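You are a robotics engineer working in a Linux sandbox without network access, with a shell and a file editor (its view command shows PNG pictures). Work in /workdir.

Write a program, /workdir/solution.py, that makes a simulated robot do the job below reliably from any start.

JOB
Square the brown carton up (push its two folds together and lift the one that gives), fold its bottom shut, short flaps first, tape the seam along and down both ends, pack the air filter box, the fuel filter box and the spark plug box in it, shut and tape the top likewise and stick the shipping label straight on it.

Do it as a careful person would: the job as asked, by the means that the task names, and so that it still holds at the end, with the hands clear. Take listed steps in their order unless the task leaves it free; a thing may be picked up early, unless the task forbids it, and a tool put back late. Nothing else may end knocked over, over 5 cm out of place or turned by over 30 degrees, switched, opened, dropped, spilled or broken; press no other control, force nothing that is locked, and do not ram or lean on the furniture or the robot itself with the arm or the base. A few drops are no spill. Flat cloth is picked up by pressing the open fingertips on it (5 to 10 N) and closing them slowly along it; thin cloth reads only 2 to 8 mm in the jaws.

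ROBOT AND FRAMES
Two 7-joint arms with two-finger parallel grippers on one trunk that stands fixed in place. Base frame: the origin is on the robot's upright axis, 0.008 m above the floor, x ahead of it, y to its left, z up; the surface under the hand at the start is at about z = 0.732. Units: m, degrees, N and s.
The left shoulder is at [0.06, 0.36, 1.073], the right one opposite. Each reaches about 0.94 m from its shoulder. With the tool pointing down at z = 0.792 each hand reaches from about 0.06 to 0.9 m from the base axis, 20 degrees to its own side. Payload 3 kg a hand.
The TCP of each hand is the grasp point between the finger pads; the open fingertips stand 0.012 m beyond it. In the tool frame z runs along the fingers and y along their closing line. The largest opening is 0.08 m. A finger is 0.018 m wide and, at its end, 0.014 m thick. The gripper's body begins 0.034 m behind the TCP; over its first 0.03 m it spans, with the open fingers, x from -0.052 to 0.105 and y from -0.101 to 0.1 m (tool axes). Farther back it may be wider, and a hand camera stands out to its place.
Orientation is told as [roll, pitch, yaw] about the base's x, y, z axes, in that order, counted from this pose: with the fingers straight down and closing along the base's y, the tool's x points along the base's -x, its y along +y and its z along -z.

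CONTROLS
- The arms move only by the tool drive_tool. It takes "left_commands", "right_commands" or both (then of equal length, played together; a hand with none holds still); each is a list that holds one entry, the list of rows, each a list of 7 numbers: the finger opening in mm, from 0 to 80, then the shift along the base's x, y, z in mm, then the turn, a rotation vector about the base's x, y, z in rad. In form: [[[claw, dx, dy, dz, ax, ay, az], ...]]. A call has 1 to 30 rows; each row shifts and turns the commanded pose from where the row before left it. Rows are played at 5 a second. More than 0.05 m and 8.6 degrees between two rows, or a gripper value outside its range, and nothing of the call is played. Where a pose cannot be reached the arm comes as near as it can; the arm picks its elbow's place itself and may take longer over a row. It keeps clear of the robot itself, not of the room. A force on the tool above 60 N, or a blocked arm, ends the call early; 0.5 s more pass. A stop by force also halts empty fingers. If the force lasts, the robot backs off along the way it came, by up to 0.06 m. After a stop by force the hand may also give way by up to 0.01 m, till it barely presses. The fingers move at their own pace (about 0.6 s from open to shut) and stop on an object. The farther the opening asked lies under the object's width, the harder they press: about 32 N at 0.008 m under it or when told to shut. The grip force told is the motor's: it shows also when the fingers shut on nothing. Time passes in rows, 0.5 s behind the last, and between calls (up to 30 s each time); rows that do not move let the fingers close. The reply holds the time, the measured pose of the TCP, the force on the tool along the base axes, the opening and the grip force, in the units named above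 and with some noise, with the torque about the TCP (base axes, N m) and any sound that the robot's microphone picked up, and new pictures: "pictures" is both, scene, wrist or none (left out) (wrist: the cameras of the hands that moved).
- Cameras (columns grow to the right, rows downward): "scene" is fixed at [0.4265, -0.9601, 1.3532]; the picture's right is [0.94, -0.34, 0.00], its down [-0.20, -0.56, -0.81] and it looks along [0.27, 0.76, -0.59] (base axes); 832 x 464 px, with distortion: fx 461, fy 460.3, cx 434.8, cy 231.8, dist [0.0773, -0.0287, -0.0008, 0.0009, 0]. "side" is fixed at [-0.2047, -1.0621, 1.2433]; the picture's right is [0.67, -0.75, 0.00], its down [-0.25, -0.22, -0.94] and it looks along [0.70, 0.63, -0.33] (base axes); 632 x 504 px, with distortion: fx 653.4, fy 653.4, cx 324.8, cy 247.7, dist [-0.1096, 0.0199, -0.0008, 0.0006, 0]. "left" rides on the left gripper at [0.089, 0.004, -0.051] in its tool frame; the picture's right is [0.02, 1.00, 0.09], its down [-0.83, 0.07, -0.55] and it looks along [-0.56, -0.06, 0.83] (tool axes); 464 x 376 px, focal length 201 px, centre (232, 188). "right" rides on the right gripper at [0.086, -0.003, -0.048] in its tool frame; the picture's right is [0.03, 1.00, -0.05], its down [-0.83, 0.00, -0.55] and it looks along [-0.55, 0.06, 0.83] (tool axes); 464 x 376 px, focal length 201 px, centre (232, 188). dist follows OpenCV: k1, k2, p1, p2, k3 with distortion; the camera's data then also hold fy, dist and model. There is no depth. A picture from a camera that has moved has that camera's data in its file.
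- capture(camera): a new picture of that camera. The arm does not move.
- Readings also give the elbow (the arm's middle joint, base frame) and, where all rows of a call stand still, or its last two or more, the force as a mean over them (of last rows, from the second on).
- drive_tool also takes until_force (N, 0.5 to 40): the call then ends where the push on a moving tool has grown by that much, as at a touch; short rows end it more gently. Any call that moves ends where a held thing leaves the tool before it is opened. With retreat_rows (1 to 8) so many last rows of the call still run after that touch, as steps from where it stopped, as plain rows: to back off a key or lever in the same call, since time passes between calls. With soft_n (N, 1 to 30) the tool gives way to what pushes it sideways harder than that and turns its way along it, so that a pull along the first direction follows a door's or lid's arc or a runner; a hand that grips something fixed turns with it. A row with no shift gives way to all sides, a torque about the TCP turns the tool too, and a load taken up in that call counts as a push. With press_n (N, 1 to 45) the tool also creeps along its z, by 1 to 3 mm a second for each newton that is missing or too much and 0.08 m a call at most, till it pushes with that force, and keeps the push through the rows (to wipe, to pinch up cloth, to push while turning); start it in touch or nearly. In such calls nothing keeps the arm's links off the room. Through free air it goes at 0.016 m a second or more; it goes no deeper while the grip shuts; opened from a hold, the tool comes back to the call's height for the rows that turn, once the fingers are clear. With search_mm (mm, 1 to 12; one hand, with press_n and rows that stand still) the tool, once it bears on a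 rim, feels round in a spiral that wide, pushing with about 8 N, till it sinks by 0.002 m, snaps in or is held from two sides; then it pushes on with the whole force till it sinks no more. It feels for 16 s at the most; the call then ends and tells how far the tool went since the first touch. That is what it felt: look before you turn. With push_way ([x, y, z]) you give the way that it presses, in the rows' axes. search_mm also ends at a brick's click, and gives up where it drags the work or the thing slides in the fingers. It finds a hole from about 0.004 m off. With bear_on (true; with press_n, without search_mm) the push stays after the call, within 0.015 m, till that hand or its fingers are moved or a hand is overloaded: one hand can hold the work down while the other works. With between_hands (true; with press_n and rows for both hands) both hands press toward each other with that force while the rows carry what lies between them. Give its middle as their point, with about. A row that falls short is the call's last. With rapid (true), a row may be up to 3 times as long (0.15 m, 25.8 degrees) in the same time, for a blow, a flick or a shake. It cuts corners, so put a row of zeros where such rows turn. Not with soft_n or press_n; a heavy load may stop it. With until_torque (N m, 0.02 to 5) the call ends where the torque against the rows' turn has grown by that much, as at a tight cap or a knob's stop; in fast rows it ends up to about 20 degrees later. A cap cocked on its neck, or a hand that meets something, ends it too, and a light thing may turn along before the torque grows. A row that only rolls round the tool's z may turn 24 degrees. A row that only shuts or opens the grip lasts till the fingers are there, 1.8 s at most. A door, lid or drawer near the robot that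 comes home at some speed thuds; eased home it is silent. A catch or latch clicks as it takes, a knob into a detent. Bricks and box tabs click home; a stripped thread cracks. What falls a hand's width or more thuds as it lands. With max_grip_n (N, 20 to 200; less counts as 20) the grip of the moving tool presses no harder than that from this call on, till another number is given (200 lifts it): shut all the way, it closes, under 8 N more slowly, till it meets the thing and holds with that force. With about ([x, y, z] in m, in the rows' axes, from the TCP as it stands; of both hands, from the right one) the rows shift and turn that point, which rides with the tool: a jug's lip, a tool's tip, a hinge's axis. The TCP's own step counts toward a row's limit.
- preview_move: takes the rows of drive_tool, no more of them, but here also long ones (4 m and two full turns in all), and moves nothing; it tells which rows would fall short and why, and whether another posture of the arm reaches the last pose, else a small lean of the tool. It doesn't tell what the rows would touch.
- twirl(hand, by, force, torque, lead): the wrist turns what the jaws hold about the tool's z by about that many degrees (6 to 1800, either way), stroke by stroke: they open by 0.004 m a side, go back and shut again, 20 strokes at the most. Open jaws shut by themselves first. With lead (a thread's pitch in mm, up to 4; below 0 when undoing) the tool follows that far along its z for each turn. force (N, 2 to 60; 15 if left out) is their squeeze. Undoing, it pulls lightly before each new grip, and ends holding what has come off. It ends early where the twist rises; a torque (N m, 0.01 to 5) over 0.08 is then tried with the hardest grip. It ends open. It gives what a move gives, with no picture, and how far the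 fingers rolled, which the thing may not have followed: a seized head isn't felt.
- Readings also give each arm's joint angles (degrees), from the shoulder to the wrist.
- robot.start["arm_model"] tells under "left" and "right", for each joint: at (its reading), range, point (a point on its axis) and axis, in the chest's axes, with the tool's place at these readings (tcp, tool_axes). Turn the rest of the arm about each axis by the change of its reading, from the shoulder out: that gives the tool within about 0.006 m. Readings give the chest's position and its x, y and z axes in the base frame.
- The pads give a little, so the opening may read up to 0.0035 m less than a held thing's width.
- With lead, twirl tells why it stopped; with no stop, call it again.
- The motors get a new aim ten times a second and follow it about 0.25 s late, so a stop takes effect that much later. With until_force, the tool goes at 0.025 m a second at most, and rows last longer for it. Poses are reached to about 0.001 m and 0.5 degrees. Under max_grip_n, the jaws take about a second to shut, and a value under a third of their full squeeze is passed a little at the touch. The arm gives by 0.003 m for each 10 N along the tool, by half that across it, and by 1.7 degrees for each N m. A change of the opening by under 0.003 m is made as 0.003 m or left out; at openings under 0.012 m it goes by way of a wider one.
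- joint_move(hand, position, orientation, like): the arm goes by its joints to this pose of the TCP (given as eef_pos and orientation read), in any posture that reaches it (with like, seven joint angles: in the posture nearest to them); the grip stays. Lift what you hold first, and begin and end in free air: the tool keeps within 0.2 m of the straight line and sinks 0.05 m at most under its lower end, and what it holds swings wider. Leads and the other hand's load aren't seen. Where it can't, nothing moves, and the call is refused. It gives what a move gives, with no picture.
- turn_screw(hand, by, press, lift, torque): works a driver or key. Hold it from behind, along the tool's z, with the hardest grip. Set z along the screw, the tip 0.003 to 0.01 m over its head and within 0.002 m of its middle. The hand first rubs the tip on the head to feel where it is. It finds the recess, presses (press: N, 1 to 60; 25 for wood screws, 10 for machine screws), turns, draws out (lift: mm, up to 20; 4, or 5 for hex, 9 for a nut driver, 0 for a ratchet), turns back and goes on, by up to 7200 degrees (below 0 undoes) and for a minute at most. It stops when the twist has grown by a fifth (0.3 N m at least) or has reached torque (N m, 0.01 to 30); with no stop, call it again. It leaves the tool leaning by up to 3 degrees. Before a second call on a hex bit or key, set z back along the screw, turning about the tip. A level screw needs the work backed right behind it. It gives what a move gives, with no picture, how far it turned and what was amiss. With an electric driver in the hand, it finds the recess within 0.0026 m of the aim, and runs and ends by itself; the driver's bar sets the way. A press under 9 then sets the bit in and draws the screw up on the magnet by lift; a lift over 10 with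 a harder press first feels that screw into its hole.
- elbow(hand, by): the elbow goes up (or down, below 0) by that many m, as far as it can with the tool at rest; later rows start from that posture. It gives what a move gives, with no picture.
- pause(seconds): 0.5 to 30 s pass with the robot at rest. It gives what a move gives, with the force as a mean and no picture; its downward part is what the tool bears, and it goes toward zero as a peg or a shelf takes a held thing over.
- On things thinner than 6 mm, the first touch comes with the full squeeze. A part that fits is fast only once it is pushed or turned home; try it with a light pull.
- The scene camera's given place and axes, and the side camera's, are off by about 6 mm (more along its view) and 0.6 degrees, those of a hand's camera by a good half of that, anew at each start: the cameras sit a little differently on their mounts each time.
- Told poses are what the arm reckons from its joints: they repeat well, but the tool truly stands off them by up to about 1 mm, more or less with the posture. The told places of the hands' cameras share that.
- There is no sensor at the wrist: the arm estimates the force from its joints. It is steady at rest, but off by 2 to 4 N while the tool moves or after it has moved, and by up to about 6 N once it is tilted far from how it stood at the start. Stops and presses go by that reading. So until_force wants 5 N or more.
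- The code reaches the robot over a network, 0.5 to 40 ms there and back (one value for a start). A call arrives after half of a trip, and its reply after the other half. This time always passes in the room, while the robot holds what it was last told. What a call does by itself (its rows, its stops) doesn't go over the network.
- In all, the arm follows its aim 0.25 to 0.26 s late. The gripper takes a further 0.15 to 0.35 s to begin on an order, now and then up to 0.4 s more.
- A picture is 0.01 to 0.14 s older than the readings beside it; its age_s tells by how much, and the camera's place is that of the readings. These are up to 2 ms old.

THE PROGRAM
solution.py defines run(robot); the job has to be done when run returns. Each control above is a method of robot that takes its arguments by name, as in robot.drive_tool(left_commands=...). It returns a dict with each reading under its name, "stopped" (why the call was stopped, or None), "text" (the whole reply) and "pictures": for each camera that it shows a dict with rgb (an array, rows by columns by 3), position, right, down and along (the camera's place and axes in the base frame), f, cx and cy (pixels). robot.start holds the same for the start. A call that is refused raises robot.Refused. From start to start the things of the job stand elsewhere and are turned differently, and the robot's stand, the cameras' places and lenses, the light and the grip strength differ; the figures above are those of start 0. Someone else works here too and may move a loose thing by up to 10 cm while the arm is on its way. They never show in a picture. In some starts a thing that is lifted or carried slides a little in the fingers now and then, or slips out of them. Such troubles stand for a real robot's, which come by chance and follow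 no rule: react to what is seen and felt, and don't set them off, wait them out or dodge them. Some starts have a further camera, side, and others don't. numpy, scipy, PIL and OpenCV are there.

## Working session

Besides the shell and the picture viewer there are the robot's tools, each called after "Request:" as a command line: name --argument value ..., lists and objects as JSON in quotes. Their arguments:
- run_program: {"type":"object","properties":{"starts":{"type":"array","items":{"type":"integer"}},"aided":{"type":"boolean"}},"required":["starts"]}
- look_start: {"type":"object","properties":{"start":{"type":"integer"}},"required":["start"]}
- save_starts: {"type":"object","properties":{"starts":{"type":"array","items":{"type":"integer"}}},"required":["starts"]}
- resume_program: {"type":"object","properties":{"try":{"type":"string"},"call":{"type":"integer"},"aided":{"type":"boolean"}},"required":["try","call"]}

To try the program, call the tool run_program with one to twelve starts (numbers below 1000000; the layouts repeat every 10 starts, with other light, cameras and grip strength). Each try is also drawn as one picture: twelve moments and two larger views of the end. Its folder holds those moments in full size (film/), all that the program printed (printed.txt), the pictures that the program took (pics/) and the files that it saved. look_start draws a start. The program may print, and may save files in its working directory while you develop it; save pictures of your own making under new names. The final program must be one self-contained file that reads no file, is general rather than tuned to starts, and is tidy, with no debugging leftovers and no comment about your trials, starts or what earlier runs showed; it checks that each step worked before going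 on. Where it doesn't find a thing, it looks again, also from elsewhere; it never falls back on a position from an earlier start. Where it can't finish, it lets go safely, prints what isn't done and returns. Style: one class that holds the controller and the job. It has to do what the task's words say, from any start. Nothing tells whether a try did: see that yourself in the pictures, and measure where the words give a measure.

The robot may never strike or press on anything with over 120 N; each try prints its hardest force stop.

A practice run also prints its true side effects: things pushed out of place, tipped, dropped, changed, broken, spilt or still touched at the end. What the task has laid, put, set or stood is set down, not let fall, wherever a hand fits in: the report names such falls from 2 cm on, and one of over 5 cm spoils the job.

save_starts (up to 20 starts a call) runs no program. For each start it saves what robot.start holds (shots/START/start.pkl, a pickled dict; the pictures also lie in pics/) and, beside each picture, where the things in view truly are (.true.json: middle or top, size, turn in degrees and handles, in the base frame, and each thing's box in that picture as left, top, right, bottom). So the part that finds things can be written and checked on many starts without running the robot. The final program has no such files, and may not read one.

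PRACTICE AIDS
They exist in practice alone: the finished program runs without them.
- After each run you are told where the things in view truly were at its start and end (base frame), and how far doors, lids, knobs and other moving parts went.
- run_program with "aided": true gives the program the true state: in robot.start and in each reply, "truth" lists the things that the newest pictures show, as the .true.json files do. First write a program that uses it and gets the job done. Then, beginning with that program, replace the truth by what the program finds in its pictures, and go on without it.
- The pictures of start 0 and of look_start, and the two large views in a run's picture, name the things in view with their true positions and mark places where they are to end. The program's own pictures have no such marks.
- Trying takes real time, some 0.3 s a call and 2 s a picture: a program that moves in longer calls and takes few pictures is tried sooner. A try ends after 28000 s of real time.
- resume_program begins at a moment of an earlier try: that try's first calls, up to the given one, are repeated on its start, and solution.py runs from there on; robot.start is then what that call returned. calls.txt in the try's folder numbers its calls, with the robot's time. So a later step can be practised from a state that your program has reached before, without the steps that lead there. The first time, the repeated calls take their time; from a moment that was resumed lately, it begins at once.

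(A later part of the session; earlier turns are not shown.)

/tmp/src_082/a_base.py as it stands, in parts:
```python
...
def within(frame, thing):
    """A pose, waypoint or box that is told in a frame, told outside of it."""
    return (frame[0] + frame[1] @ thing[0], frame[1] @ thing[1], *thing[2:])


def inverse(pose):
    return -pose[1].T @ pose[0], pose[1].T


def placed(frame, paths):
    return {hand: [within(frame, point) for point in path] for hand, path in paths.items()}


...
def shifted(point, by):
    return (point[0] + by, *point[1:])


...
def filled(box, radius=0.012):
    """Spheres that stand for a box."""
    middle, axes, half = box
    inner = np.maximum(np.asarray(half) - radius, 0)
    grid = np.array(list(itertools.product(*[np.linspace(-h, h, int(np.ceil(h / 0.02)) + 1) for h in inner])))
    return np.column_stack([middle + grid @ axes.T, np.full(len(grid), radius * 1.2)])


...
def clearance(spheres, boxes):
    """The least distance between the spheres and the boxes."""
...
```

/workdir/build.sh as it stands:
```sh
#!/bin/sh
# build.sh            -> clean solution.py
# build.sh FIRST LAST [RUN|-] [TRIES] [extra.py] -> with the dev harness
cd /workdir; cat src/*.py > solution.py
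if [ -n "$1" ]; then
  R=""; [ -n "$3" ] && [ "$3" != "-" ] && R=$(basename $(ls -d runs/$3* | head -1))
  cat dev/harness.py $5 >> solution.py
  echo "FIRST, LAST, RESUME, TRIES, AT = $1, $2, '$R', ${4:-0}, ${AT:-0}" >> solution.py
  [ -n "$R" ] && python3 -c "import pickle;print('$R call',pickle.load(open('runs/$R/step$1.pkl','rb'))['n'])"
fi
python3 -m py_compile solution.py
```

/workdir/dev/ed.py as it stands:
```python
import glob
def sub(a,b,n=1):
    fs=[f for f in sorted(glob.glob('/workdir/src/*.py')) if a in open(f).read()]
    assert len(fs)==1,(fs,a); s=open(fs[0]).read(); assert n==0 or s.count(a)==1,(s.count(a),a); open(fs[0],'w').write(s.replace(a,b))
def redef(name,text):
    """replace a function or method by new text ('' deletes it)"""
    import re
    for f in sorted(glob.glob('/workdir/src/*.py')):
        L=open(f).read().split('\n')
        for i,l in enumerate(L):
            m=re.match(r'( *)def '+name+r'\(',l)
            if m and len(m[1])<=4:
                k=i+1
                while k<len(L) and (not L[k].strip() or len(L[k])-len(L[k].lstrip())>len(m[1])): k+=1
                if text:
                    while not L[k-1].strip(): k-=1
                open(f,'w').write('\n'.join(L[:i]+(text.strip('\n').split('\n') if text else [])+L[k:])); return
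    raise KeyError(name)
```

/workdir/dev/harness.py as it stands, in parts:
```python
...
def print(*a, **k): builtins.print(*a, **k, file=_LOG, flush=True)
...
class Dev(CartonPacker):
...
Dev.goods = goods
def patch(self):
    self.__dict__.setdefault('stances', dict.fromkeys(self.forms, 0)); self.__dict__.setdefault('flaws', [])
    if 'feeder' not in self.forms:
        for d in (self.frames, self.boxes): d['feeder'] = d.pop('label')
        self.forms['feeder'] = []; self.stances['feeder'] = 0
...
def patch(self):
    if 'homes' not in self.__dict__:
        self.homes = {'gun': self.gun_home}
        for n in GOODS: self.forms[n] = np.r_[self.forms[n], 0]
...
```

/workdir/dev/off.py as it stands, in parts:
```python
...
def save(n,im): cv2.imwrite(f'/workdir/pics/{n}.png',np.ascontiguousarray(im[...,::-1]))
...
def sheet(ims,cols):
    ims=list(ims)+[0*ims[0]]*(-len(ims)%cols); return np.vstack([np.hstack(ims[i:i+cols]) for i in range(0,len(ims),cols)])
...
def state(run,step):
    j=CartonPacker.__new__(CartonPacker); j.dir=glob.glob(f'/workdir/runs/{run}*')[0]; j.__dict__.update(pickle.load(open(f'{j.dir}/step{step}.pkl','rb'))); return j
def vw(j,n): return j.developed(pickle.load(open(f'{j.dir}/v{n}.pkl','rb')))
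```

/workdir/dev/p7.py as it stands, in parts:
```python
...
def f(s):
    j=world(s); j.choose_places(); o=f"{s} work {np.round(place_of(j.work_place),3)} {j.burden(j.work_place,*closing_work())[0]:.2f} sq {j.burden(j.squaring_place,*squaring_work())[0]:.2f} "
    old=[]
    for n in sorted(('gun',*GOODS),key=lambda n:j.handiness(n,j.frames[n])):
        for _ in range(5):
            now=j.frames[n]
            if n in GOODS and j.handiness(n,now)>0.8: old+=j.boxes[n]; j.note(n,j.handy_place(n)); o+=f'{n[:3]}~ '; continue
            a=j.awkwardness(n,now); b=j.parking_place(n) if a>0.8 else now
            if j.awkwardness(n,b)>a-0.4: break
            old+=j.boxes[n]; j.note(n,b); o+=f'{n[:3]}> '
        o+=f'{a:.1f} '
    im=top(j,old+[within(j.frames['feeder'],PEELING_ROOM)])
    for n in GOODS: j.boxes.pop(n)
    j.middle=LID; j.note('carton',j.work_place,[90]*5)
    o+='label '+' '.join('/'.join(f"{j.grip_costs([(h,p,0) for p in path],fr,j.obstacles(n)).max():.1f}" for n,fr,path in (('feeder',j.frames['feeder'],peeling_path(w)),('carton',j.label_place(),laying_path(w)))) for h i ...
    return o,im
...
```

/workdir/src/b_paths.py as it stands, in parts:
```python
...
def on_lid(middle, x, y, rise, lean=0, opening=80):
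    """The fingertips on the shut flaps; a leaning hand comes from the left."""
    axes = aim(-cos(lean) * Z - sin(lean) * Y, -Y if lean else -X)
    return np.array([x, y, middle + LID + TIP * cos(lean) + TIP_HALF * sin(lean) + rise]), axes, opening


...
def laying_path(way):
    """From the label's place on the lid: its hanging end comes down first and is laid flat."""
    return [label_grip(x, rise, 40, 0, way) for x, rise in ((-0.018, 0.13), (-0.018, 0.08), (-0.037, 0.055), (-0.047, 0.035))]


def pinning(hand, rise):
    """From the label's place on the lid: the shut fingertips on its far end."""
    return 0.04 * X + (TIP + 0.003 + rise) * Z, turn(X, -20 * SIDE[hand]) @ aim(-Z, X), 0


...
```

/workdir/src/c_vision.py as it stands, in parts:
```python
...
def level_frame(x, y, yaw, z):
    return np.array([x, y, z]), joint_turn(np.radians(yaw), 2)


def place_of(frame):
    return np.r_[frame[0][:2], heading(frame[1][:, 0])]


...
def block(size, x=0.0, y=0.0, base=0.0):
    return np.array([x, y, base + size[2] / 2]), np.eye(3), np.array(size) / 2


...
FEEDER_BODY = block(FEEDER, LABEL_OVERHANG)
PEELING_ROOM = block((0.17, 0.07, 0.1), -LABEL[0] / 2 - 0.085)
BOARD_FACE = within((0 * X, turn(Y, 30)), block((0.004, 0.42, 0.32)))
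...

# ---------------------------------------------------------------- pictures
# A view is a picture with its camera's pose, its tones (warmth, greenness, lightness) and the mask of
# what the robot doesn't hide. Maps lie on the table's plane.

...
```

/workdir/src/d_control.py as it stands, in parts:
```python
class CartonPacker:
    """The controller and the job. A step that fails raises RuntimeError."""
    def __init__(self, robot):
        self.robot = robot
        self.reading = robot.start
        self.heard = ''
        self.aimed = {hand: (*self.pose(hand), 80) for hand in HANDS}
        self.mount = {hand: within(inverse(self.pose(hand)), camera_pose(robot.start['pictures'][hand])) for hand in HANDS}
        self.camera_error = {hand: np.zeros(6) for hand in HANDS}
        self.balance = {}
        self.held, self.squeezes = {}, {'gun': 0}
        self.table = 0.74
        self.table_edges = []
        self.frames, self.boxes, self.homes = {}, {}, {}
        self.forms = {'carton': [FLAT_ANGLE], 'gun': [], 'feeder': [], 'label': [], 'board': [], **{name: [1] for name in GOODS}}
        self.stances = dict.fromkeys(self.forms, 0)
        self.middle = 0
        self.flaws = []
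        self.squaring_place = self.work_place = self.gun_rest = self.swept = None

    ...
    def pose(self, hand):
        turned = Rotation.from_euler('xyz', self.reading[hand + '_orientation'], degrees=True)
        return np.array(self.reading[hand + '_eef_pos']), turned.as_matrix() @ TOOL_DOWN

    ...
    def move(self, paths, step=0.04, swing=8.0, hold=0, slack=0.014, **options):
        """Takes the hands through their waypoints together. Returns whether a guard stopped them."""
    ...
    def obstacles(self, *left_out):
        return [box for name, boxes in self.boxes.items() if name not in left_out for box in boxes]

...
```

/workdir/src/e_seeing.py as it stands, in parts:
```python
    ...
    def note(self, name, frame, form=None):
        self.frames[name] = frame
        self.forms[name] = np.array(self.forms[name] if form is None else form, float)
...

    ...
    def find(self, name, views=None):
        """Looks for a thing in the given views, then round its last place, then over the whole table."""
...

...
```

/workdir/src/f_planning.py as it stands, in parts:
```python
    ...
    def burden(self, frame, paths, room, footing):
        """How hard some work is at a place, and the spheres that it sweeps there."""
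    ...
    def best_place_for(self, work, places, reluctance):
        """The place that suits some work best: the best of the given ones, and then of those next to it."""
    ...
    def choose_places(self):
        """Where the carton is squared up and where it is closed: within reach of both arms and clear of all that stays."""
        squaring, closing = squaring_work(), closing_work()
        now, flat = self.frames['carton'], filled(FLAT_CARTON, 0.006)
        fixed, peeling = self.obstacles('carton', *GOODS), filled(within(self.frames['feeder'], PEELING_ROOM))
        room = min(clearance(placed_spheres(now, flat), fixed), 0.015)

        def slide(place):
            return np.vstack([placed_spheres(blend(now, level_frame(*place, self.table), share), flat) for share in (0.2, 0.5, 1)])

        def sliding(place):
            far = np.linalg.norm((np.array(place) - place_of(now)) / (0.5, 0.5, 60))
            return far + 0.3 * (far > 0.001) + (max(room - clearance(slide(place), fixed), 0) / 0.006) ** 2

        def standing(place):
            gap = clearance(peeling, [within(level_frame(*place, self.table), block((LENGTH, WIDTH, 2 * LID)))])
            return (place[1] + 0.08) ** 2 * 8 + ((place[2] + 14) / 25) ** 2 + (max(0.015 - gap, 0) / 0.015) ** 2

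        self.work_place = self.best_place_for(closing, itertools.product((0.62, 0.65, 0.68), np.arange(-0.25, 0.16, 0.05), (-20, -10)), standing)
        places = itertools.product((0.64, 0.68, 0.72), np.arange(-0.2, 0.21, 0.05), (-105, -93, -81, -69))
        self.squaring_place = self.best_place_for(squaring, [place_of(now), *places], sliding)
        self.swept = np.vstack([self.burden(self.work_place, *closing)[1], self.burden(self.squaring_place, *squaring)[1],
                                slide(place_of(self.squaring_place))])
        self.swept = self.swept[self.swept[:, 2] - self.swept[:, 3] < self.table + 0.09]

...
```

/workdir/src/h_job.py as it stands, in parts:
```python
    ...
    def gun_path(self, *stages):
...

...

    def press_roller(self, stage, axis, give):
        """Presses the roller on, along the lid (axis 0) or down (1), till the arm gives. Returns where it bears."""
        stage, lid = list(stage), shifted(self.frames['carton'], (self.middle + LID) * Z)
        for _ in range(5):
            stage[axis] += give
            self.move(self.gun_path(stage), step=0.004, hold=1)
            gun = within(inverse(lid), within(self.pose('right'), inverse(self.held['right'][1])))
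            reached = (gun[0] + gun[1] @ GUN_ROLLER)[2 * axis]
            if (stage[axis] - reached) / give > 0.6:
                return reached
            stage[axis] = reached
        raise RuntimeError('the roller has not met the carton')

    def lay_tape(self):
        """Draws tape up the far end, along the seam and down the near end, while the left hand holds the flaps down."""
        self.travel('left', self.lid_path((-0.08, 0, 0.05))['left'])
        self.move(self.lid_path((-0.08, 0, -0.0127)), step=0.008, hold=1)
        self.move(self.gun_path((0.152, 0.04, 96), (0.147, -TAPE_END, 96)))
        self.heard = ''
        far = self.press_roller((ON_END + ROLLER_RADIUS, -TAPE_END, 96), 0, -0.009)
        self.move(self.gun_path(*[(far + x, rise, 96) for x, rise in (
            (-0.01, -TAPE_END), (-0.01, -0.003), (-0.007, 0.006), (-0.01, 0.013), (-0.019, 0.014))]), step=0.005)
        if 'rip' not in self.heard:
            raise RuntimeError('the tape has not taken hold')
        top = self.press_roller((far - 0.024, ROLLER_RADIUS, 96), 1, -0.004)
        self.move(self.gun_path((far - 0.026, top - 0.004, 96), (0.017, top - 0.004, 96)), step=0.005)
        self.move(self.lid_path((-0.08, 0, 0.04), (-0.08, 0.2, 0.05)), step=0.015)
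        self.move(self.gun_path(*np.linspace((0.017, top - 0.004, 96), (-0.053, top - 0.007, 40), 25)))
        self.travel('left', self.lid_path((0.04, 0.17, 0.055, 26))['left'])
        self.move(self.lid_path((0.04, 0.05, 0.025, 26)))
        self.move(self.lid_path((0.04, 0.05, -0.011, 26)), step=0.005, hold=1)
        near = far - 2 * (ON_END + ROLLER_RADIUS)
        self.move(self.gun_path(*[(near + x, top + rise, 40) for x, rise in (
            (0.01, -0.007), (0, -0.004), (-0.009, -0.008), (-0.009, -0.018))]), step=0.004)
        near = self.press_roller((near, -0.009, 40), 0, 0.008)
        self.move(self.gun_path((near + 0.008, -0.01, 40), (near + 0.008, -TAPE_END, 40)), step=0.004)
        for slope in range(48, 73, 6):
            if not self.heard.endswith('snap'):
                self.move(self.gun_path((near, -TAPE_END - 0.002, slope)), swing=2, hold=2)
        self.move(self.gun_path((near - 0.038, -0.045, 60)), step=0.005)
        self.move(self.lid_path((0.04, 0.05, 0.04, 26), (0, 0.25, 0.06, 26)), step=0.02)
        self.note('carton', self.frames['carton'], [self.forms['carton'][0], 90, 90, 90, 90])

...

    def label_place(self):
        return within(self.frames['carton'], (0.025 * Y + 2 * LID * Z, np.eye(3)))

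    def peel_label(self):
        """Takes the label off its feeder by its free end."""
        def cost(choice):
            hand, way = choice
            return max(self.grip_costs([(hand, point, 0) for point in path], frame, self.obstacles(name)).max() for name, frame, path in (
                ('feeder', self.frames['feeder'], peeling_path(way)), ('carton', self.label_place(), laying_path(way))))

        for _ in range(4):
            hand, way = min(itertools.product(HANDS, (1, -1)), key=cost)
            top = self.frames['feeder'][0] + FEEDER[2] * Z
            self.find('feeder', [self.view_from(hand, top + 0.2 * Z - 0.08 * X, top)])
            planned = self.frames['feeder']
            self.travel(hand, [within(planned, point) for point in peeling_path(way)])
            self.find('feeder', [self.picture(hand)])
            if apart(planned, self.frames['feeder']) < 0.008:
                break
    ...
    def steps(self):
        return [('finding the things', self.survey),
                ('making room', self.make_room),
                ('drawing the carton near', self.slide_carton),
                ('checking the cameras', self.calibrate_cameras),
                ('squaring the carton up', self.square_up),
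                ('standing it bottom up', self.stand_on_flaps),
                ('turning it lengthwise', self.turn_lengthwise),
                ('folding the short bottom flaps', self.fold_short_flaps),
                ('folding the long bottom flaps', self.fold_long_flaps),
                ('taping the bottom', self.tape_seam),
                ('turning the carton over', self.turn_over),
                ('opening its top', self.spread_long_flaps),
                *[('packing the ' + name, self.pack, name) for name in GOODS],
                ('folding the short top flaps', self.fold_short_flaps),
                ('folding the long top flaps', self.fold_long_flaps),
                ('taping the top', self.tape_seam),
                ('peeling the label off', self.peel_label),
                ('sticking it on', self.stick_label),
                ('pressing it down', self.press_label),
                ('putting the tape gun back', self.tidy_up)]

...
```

```bash
cd /workdir; cat > /tmp/e4.py <<'E'
exec(open('/workdir/dev/ed.py').read())
sub('''        def standing(place):
            gap = clearance(peeling, [within(level_frame(*place, self.table), block((LENGTH, WIDTH, 2 * LID)))])
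            return (place[1] + 0.08) ** 2 * 8 + ((place[2] + 14) / 25) ** 2 + (max(0.015 - gap, 0) / 0.015) ** 2

        self.work_place = self.best_place_for(closing, itertools.product((0.62, 0.65, 0.68), np.arange(-0.25, 0.16, 0.05), (-20, -10)), standing)
''','''        self.work_place = self.best_place_for(closing, itertools.product((0.62, 0.65, 0.68), np.arange(-0.25, 0.16, 0.05), (-20, -10)),
                                              lambda place: (place[1] + 0.08) ** 2 * 8 + ((place[2] + 14) / 25) ** 2)
''')
sub('''        fixed, peeling = self.obstacles('carton', *GOODS), filled(within(self.frames['feeder'], PEELING_ROOM))
''','''        fixed = self.obstacles('carton', *GOODS)
''')
sub('''

# ---------------------------------------------------------------- pictures''','''

def labelling_work():
    paths = placed(LABEL_PLACE, {hand: [*laying_path(SIDE[hand]), pinning(hand, 0)] for hand in HANDS})
    return paths, filled(block((LENGTH, WIDTH, 0.05))), block((LENGTH, WIDTH, 0))


# ---------------------------------------------------------------- pictures''')
sub('''PEELING_ROOM = ''','''LABEL_PLACE = 0.025 * Y + 2 * LID * Z, np.eye(3)
PEELING_ROOM = ''')
redef('label_place','''
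    def label_place(self):
        return within(self.frames['carton'], LABEL_PLACE)

    def clear_feeder(self):
        """Draws the shut carton aside if it stands where a hand has to go under the label."""
        def gap(place):
            return clearance(filled(within(self.frames['feeder'], PEELING_ROOM)),
                             [within(level_frame(*place, self.table), block((LENGTH, WIDTH, 2 * LID)))])

        self.find('feeder')
        for _ in range(4):
            now = place_of(self.frames['carton'])
            if gap(now) < 0.015:
                goal = self.best_place_for(labelling_work(), [now + y * Y for y in np.arange(-0.2, 0.21, 0.04)],
                                           lambda place: np.linalg.norm((place - now) / (0.5, 0.5, 30)) + (max(0.04 - gap(place), 0) / 0.015) ** 2)
                self.drag('carton', goal, [(hand, on_lid(LID, 0, 0, 0), 0) for hand in HANDS], 10)
''')
sub('''                ('peeling the label off', self.peel_label),''','''                ('making way to the label', self.clear_feeder),
                ('peeling the label off', self.peel_label),''')
E
python3 /tmp/e4.py
python3 - <<'E'
s=open('/workdir/dev/p7.py').read()
s=s.replace("    o+='label '","""    j.find=lambda *a:None
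    def drag(n,goal,p,f):
        nonlocal o; o+=f'DRAG {np.round(place_of(goal),3)} {j.burden(goal,*labelling_work())[0]:.1f} '; j.note(n,goal)
    j.drag=drag; j.clear_feeder()
    o+='label '""")
open('/workdir/dev/p7.py','w').write(s)
E
timeout 580 python3 dev/p7.py
```

```text
0 work [ 0.628 -0.162 -2.5  ] 1.27 sq 0.16 air> 0.0 gun> 0.0 fue~ fue> 0.0 spa~ spa> 0.4 label 0.5/0.0 0.5/0.0 0.0/0.0 0.0/0.0
1 work [ 0.65  -0.125 -7.5  ] 1.02 sq 0.03 0.0 air> 0.0 spa> 0.0 fue> 0.0 DRAG [ 0.672  0.063 -7.5  ] 0.3 label inf/0.0 inf/0.0 0.0/0.0 0.0/0.0
2 work [  0.68   -0.037 -12.5  ] 0.53 sq 0.10 air> 0.0 spa> 0.0 fue> 0.0 gun> 0.0 label 0.1/0.0 0.0/0.0 inf/0.0 inf/0.1
3 work [  0.672  -0.075 -12.5  ] 0.44 sq 0.04 spa> 0.0 0.0 air> 0.0 fue~ fue> 0.0 label 0.0/0.0 0.0/0.0 inf/0.0 inf/0.1
4 work [ 0.657 -0.012 -7.5  ] 0.47 sq 0.11 air> 0.0 0.0 0.0 fue> 0.0 label 0.0/0.0 0.0/0.0 inf/0.1 inf/0.0
5 work [  0.68   -0.037 -12.5  ] 1.44 sq 0.02 air> 0.0 fue> 0.0 spa> 0.0 gun> 0.0 label 0.2/0.0 0.2/0.0 inf/0.0 inf/0.1
6 work [  0.65   -0.088 -10.   ] 0.45 sq 0.04 0.4 0.0 spa> 0.0 fue~ fue> 0.0 label 0.3/0.0 0.0/0.0 inf/0.0 inf/0.1
7 work [ 0.657 -0.013 -7.5  ] 1.31 sq 0.03 0.4 air> 0.0 gun> 0.0 spa~ spa> 0.0 label 0.0/0.0 0.0/0.0 inf/0.1 inf/0.1
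8 work [  0.642  -0.088 -15.   ] 0.23 sq 0.04 air> 0.0 spa> 0.0 0.0 fue~ fue> 0.0 DRAG [  0.634  -0.181 -15.   ] 0.1 label 0.0/0.1 0.2/0.0 0.1/0.1 0.2/0.1
9 work [ 0.657 -0.087 -7.5  ] 0.58 sq 0.04 spa> 0.0 air> 0.0 0.0 fue~ fue> 0.0 label 0.1/0.1 0.1/0.0 inf/0.1 inf/0.1
```

```bash
cd /workdir; cat > /tmp/v.py <<'E'
exec(open('/workdir/dev/off.py').read())
j=state('076_start31',9)
ims=[cv2.resize(vw(j,n)['rgb'],None,fx=1.5,fy=1.5) for n in (277,279,339,341)]
save('o',sheet(ims,2))
E
python3 /tmp/v.py; awk '/^STEP 9/,/^STEP 10/' runs/076_start31/log.txt | cut -c1-200
```

```text
STEP 9 taping the bottom (call 224, t 525, cpu 24)
  [230] gun v[228, 230] [0.98] [ 0.589 -0.764 14.652] [] true at [-0.3  1.2 28.3] yaw -0.7
  [232] gun v[232] [0.96] [ 0.591 -0.762 14.383] [] true at [-2.8 -0.6 28.3] yaw -0.4
  [243] carton v[241, 243] [0.88] [  0.664  -0.178 -10.437] [87.7 53.9 89.6 52.3 90. ] true th 87.4 at [  0.8   0.2 125.3] yaw -0.0 tilt 0.0 flaps [53, 93, 53, 90]
  [245] grip v[245] [0.88, 0.88, 0.88] [0.7 0.  0.3] -3.4
   [265] drive_tool F16  ['heard: snap']
  [275] gun v[275] [0.96] [ 0.589 -0.763 14.143] [] true at [-2.3 -0.5 28.3] yaw -0.1
  [279] carton v[277, 279] [0.74, 0.74] [  0.665  -0.178 -10.178] [87.4 90.9 90.  89.3 90. ] true th 87.4 at [  1.4   0.2 125.3] yaw -0.1 tilt 0.0 flaps [90, 93, 90, 91]
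tape_seam: the tape does not lie as it should
  [289] gun v[287, 289] [0.97] [ 0.587 -0.766 14.438] [] true at [ 0.2  1.9 28.3] yaw -0.4
  [291] gun v[291] [0.96] [ 0.589 -0.763 14.125] [] true at [-2.1 -0.3 28.3] yaw -0.1
  [302] carton v[300, 302] [0.94] [  0.665  -0.179 -10.278] [87.5 89.2 90.  89.  90. ] true th 87.4 at [  0.4   0.6 125.3] yaw -0.0 tilt 0.0 flaps [90, 93, 90, 91]
  [304] grip v[304] [0.81, 0.81, 0.82] [ 0.4  0.  -0.1] -3.4
   [330] drive_tool F11  ['heard: snap']
  [337] gun v[337] [0.96] [ 0.589 -0.766 14.414] [] true at [-1.9 -0.8 28.3] yaw 0.6
  [341] carton v[339, 341] [0.82] [  0.667  -0.178 -10.045] [88.3 90.6 90.  88.7 90. ] true th 87.5 at [  0.8   0.2 125.2] yaw 0.0 tilt 0.0 flaps [90, 93, 90, 90]
STEP 10 turning the carton over (call 341, t 764, cpu 28)
```

View /workdir/pics/o.png

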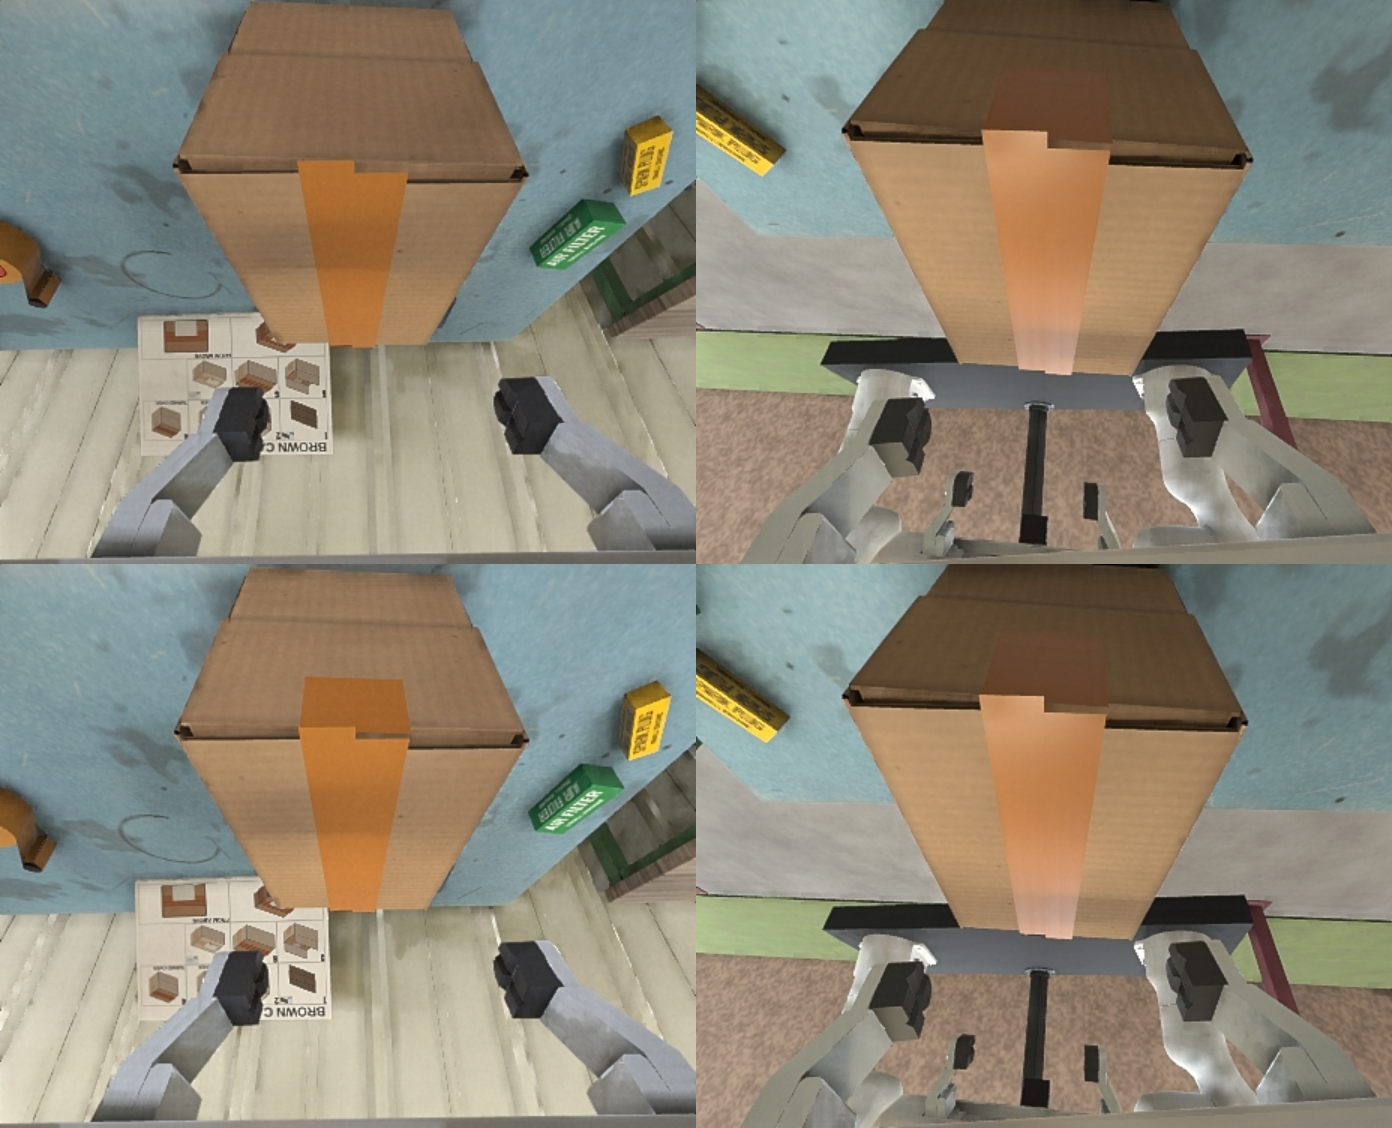

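```bash
cd /workdir; cat dev/rl.py; python3 dev/rl.py 076_start31 9 249 272; echo; python3 dev/rl.py 076_start31 9 322 334; grep -h "true th" runs/064_start2[35]/log.txt runs/076_start3[12]/log.txt | sed 's/.*\] true th \([0-9.]*\).*/\1/' | tr '\n' ' '
```

```text
# rl.py RUN STEP a b : roller track from replies (uses state after the step for the carton, and the logged grip)
exec(open('/workdir/dev/off.py').read())
import re
run,step,a,b=sys.argv[1],*map(int,sys.argv[2:5]); j=state(run,step); log=open(j.dir+'/log.txt').read().split('\n')
for l in log:
    m=re.match(r'  \[(\d+)\] (grip|carton) v\[.*?\] \[.*?\] \[(.*?)\] (\S*)',l)
    if m and int(m[1])<a:
        v=np.array(m[3].split(),float)
        if m[2]=='grip': g=gun_grip(); grip=g[0]+v/1000,turn(Y,float(m[4]))@g[1]
        else: F=level_frame(*v,j.table+j.middle+LID)
f=open(j.dir+'/replies.pkl','rb')
while True:
    n,c,r=pickle.load(f)
    if n>b: break
    if n>=a and c=='drive_tool':
        j.reading=r; gun=within(inverse(F),within(j.pose('right'),inverse(grip)))
        print(n,((gun[0]+gun[1]@GUN_ROLLER)*1000).round(1),round(np.degrees(np.arctan2(-gun[1][2,0],gun[1][0,0]))),(j.force('right')@F[1]).round(),(j.force('left')@F[1]).round(),round(j.gap('right')*1000,1),*[l for l in r['text'].splitlines() if 'heard' in l])
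249 [146.3  -1.2 -44.8] 96 [ 5. -0. -9.] [-4.  1. 21.] 22.0
250 [122.9  -1.2 -45.6] 94 [ 10.   0. -10.] [-4.  2. 21.] 22.3 heard: rip
251 [102.4  -1.1  13.1] 96 [ 6.  0. -9.] [-4.  1. 21.] 22.0 heard: rip, rip, rip
252 [96.8 -0.7 12.9] 96 [8. 0. 1.] [-3.  1. 21.] 22.0
253 [14.3  0.5 12.6] 97 [ 8. -0.  0.] [-3.  1. 21.] 22.0 heard: rip, rip, rip
254 [14.   1.  12.5] 97 [7. 1. 1.] [ 0.  0. -0.] 22.0
255 [-48.9  -0.9  10.3] 39 [ 6. -1. -1.] [-1.  1. -0.] 22.3 heard: rip, rip, rip
257 [-49.5  -0.6   9.7] 39 [ 6. -0. -2.] [-0. -0. -1.] 22.3
258 [-49.7  -1.    9.7] 39 [ 6. -1. -2.] [-4. -1. 14.] 22.3
259 [-138.9   -0.9   -6.8] 40 [ 5. -1. -8.] [-3. -1. 14.] 22.0 heard: rip, rip
260 [-123.1   -1.2  -11.6] 41 [ 2.  1. -8.] [-1. -2. 14.] 22.0
261 [-120.5   -0.6  -12.7] 41 [ 1.  1. -9.] [ 0. -2. 15.] 22.3
262 [-117.    -0.8  -46.8] 41 [ 3.  0. -8.] [ 0. -2. 16.] 22.6
263 [-121.    -2.1  -47. ] 48 [ 4. -1. -9.] [-0. -1. 15.] 22.6
264 [-122.5   -1.3  -47.3] 54 [ 4. -0. -9.] [ 0. -1. 15.] 22.6
265 [-122.    -0.8  -47.1] 60 [ 5. -0. -9.] [ 0. -1. 16.] 22.6 heard: snap
266 [-159.9   -0.3  -46.4] 60 [  6.  -1. -10.] [ 0. -1. 15.] 22.6
267 [-159.1   -0.5  -46.5] 60 [  5.  -0. -10.] [-0. -1. -1.] 22.6
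268 [-159.5   -0.9   68.6] 60 [ 4. -0. -9.] [ 0. -0. -1.] 22.6
269 [ 263.1 -486.6   11.4] -3 [ 1. -1. -6.] [ 0. -0. -1.] 22.0
270 [ 256.8 -520.8  -19.4] 0 [ 1.  1. -5.] [-0.  0. -1.] 22.0
271 [ 257.7 -521.6 -119.9] 0 [ 1. -2. -2.] [-1.  0. -1.] 22.0
272 [ 257.3 -522.3 -146.4] 0 [ 2. -1. -3.] [-0.  0. -2.] 22.0

322 [-109.3    1.3  -46.2] 41 [ 1.  0. -8.] [ 2. -0. 15.] 23.5 heard: rip
323 [-113.3    0.9  -46.1] 48 [  5.  -1. -10.] [ 2. -0. 15.] 23.5
324 [-114.     2.1  -46.1] 54 [  4.   0. -10.] [ 2. -0. 15.] 23.5
325 [-118.9    2.1  -46.8] 61 [-1.  0. -6.] [ 3. -1. 15.] 23.5
326 [-120.2    3.2  -44.6] 67 [-5.  1.  0.] [ 6. -0. 14.] 24.1
327 [-120.7    4.   -42.8] 73 [-5.  0.  6.] [ 6. -1. 14.] 24.6
328 [-152.6    0.8  -46.5] 60 [ 6. -0. -8.] [ 3.  0. 14.] 24.6
329 [-152.1    0.7  -46.6] 60 [ 5.  0. -9.] [ 1. -0. -1.] 24.6
330 [-152.6    0.3   68.2] 60 [  5.   1. -10.] [ 1.  1. -0.] 24.6 heard: snap
331 [ 258.6 -501.6    4.4] -2 [ 1.  0. -4.] [ 0.  0. -1.] 22.0
332 [ 253.8 -524.1  -17.7] 0 [ 1.  0. -5.] [ 0.  1. -1.] 22.0
333 [ 254.2 -525.1 -115.1] -1 [ 0. -0. -1.] [ 0.  1. -0.] 22.0
334 [ 253.9 -524.  -144. ] -1 [ 2. -1. -3.] [ 1.  0. -0.] 22.0
2.0 2.0 2.0 2.0 2.0 2.0 2.0 2.0 92.5 88.7 89.3 88.9 87.7 87.4 87.4 87.4 87.4 87.4 87.4 87.5 87.5 87.5 87.5 87.5 87.5 87.5 87.5 87.5 87.5 87.5 2.0 2.0 2.0 2.0 2.0 2.0 2.0 2.0 2.0 2.0 92.5 90.3 86.0 90.2 89.0 89.2 88.6 87.4 87.4 87.4 87.4 87.4 87.5 87.5 87.5 87.5 87.5 87.5 87.5 87.5 87.5 87.5 87.5 87.5 2.0 2.0 2.0 2.0 2.0 2.0 2.0 2.0 92.2 89.7 89.1 88.8 87.9 87.4 87.4 87.4 87.4 87.5 87.5 87.5 87.5 87.5 87.5 87.5 87.5 87.5 87.5 87.5 87.5 2.0 2.0 2.0 2.0 2.0 2.0 2.0 2.0 2.0 2.0 2.0 2.0 2.0 2.0 2.0 2.0 92.5 88.8 88.5 88.8 88.5 87.4 87.4 87.4 87.4 87.4 87.5 87.5 
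```

```bash
cd /workdir; for R in 064_start23 064_start25 076_start32 076_start31; do for S in 9 17; do N=$(awk "/^STEP $S /,/^STEP $((S+1)) /" runs/$R/log.txt | grep -m1 "grip v" | sed 's/ *\[\([0-9]*\)\].*/\1/'); [ -n "$N" ] && [ "$R$S" != 076_start319 ] && { echo $R $S; python3 dev/rl.py $R $S $((N+13)) $((N+21)) | grep " \[-1[0-4]"; }; done; done
```

```text
064_start23 9
064_start23 17
437 [-134.3   -0.1   -6.9] 40 [-2. -1. -4.] [-6. -1. 16.] 22.0 heard: rip, rip
438 [-124.4    1.1  -15.1] 42 [-11.  -1.  -3.] [-1. -2. 14.] 22.0 heard: rip
439 [-123.7    0.9  -55.5] 42 [-7. -1. -3.] [-1. -2. 14.] 22.0 heard: rip, snap, rip
440 [-123.9    0.7  -50.2] 48 [-4. -2. -5.] [-1. -2. 14.] 22.0
441 [-126.4    0.4  -51.3] 54 [-6. -3. -3.] [-1. -2. 14.] 22.0 heard: snap
064_start25 9
284 [-134.3    1.9   -5.2] 40 [-2. -2. -0.] [-6. -1. 20.] 21.8 heard: rip, rip
285 [-124.5    2.7  -14.7] 42 [-8. -2. -3.] [ 0. -3. 18.] 22.2 heard: rip
286 [-122.3    3.3  -54.3] 42 [-8. -3. -3.] [ 0. -3. 19.] 22.2 heard: rip, rip
287 [-123.1    2.2  -50.8] 48 [-2. -4. -4.] [-0. -3. 19.] 22.2 heard: snap
064_start25 17
488 [-50.1  -1.4  11.8] 38 [-1. -1.  5.] [-10.   1.  20.] 21.8
489 [-136.8    0.4   -5.5] 40 [ 0. -1. -4.] [-7.  0. 19.] 21.8 heard: rip, rip
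490 [-124.9    0.1  -11.6] 41 [-7. -4. -2.] [-2. -0. 18.] 22.2 heard: rip
491 [-123.5    0.2  -53.8] 41 [-6. -1. -2.] [-2. -0. 18.] 22.2 heard: rip, snap, rip
492 [-125.3   -0.6  -49.5] 48 [-1. -2. -2.] [-2.  0. 18.] 22.2
493 [-125.9   -1.8  -49.6] 54 [-4. -4. -2.] [-2. -0. 18.] 22.2 heard: snap
076_start32 9
303 [-133.7   -0.7   -5.6] 40 [-1.  0. -1.] [-3.  2. 15.] 22.0 heard: rip, rip
304 [-122.3   -0.5  -12.1] 41 [-8. -1. -4.] [-2.  1. 14.] 22.0 heard: rip
305 [-120.9   -0.3  -46.5] 41 [-5. -1. -2.] [-2.  1. 14.] 22.0 heard: rip, rip
306 [-122.8   -0.8  -45.2] 48 [-2.  1. -5.] [-3.  1. 15.] 22.0
307 [-123.9   -0.8  -46. ] 54 [-5.  0. -4.] [-3.  1. 15.] 22.0 heard: snap
076_start31 17
519 [-138.1    0.5   -3.5] 40 [ 6. -0. -8.] [-3.  0. 16.] 22.0 heard: rip, rip
520 [-123.1    0.8   -9.7] 41 [  1.   0. -10.] [-1. -0. 16.] 22.0
521 [-119.6    0.6  -10.2] 41 [ 0. -1. -9.] [ 0. -0. 16.] 22.3
522 [-116.2    0.7  -10.4] 41 [  1.  -1. -10.] [ 1. -0. 16.] 22.9
523 [-112.6    1.   -10.3] 41 [-0. -1. -9.] [ 1. -1. 15.] 23.2
524 [-109.5    0.6  -10.2] 41 [ 0. -1. -9.] [ 1. -1. 15.] 23.5 heard: rip
525 [-104.7    1.1  -43.6] 41 [ 2.  1. -9.] [ 5.  3. 15.] 23.5 heard: snap
526 [-147.3    1.5  -43.6] 60 [  4.  -0. -10.] [ 0.  3. 16.] 23.5
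```

```bash
cd /workdir; cat > /tmp/e5.py <<'E'
exec(open('/workdir/dev/ed.py').read())
redef('press_roller','''
    def press_roller(self, stage, axis, give):
        """Presses the roller on, along x (axis 0) or down (1), till the arm gives and the tape is heard. Returns where it bears."""
        stage, lid = list(stage), shifted(self.frames['carton'], (self.middle + LID) * Z)
        for left in reversed(range(7)):
            stage[axis] += give
            self.move(self.gun_path(stage), step=0.004, hold=1)
            gun = within(inverse(lid), within(self.pose('right'), inverse(self.held['right'][1])))
            reached = (gun[0] + gun[1] @ GUN_ROLLER)[2 * axis]
            if (stage[axis] - reached) / give > 0.55 and ('rip' in self.heard or not left):
                return reached
            stage[axis] = reached
        raise RuntimeError('the roller has not met the carton')
''')
sub('''        near = self.press_roller((near, -0.009, 40), 0, 0.008)
        self.move(self.gun_path((near + 0.008, -0.01, 40), (near + 0.008, -TAPE_END, 40)), step=0.004)''','''        self.heard = ''
        near = self.press_roller((near, -0.011, 40), 0, 0.008)
        self.move(self.gun_path((near + 0.008, -0.012, 40), (near + 0.008, -TAPE_END, 40)), step=0.004)''')
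E
python3 /tmp/e5.py
python3 - <<'E'
s=open('/workdir/dev/harness.py').read()
i=s.rindex('def patch(self):')
s=s[:i]+'''def patch(self): pass
Dev.patch = patch
def drag(self, name, goal, *a):
    print(f"  [{self.n}] drag {name[:3]} to", np.round(place_of(goal), 3)); return CartonPacker.drag(self, name, goal, *a)
Dev.drag = drag
'''
open('/workdir/dev/harness.py','w').write(s)
E
./build.sh 0 23 - 3
```

```text
(no output)
```

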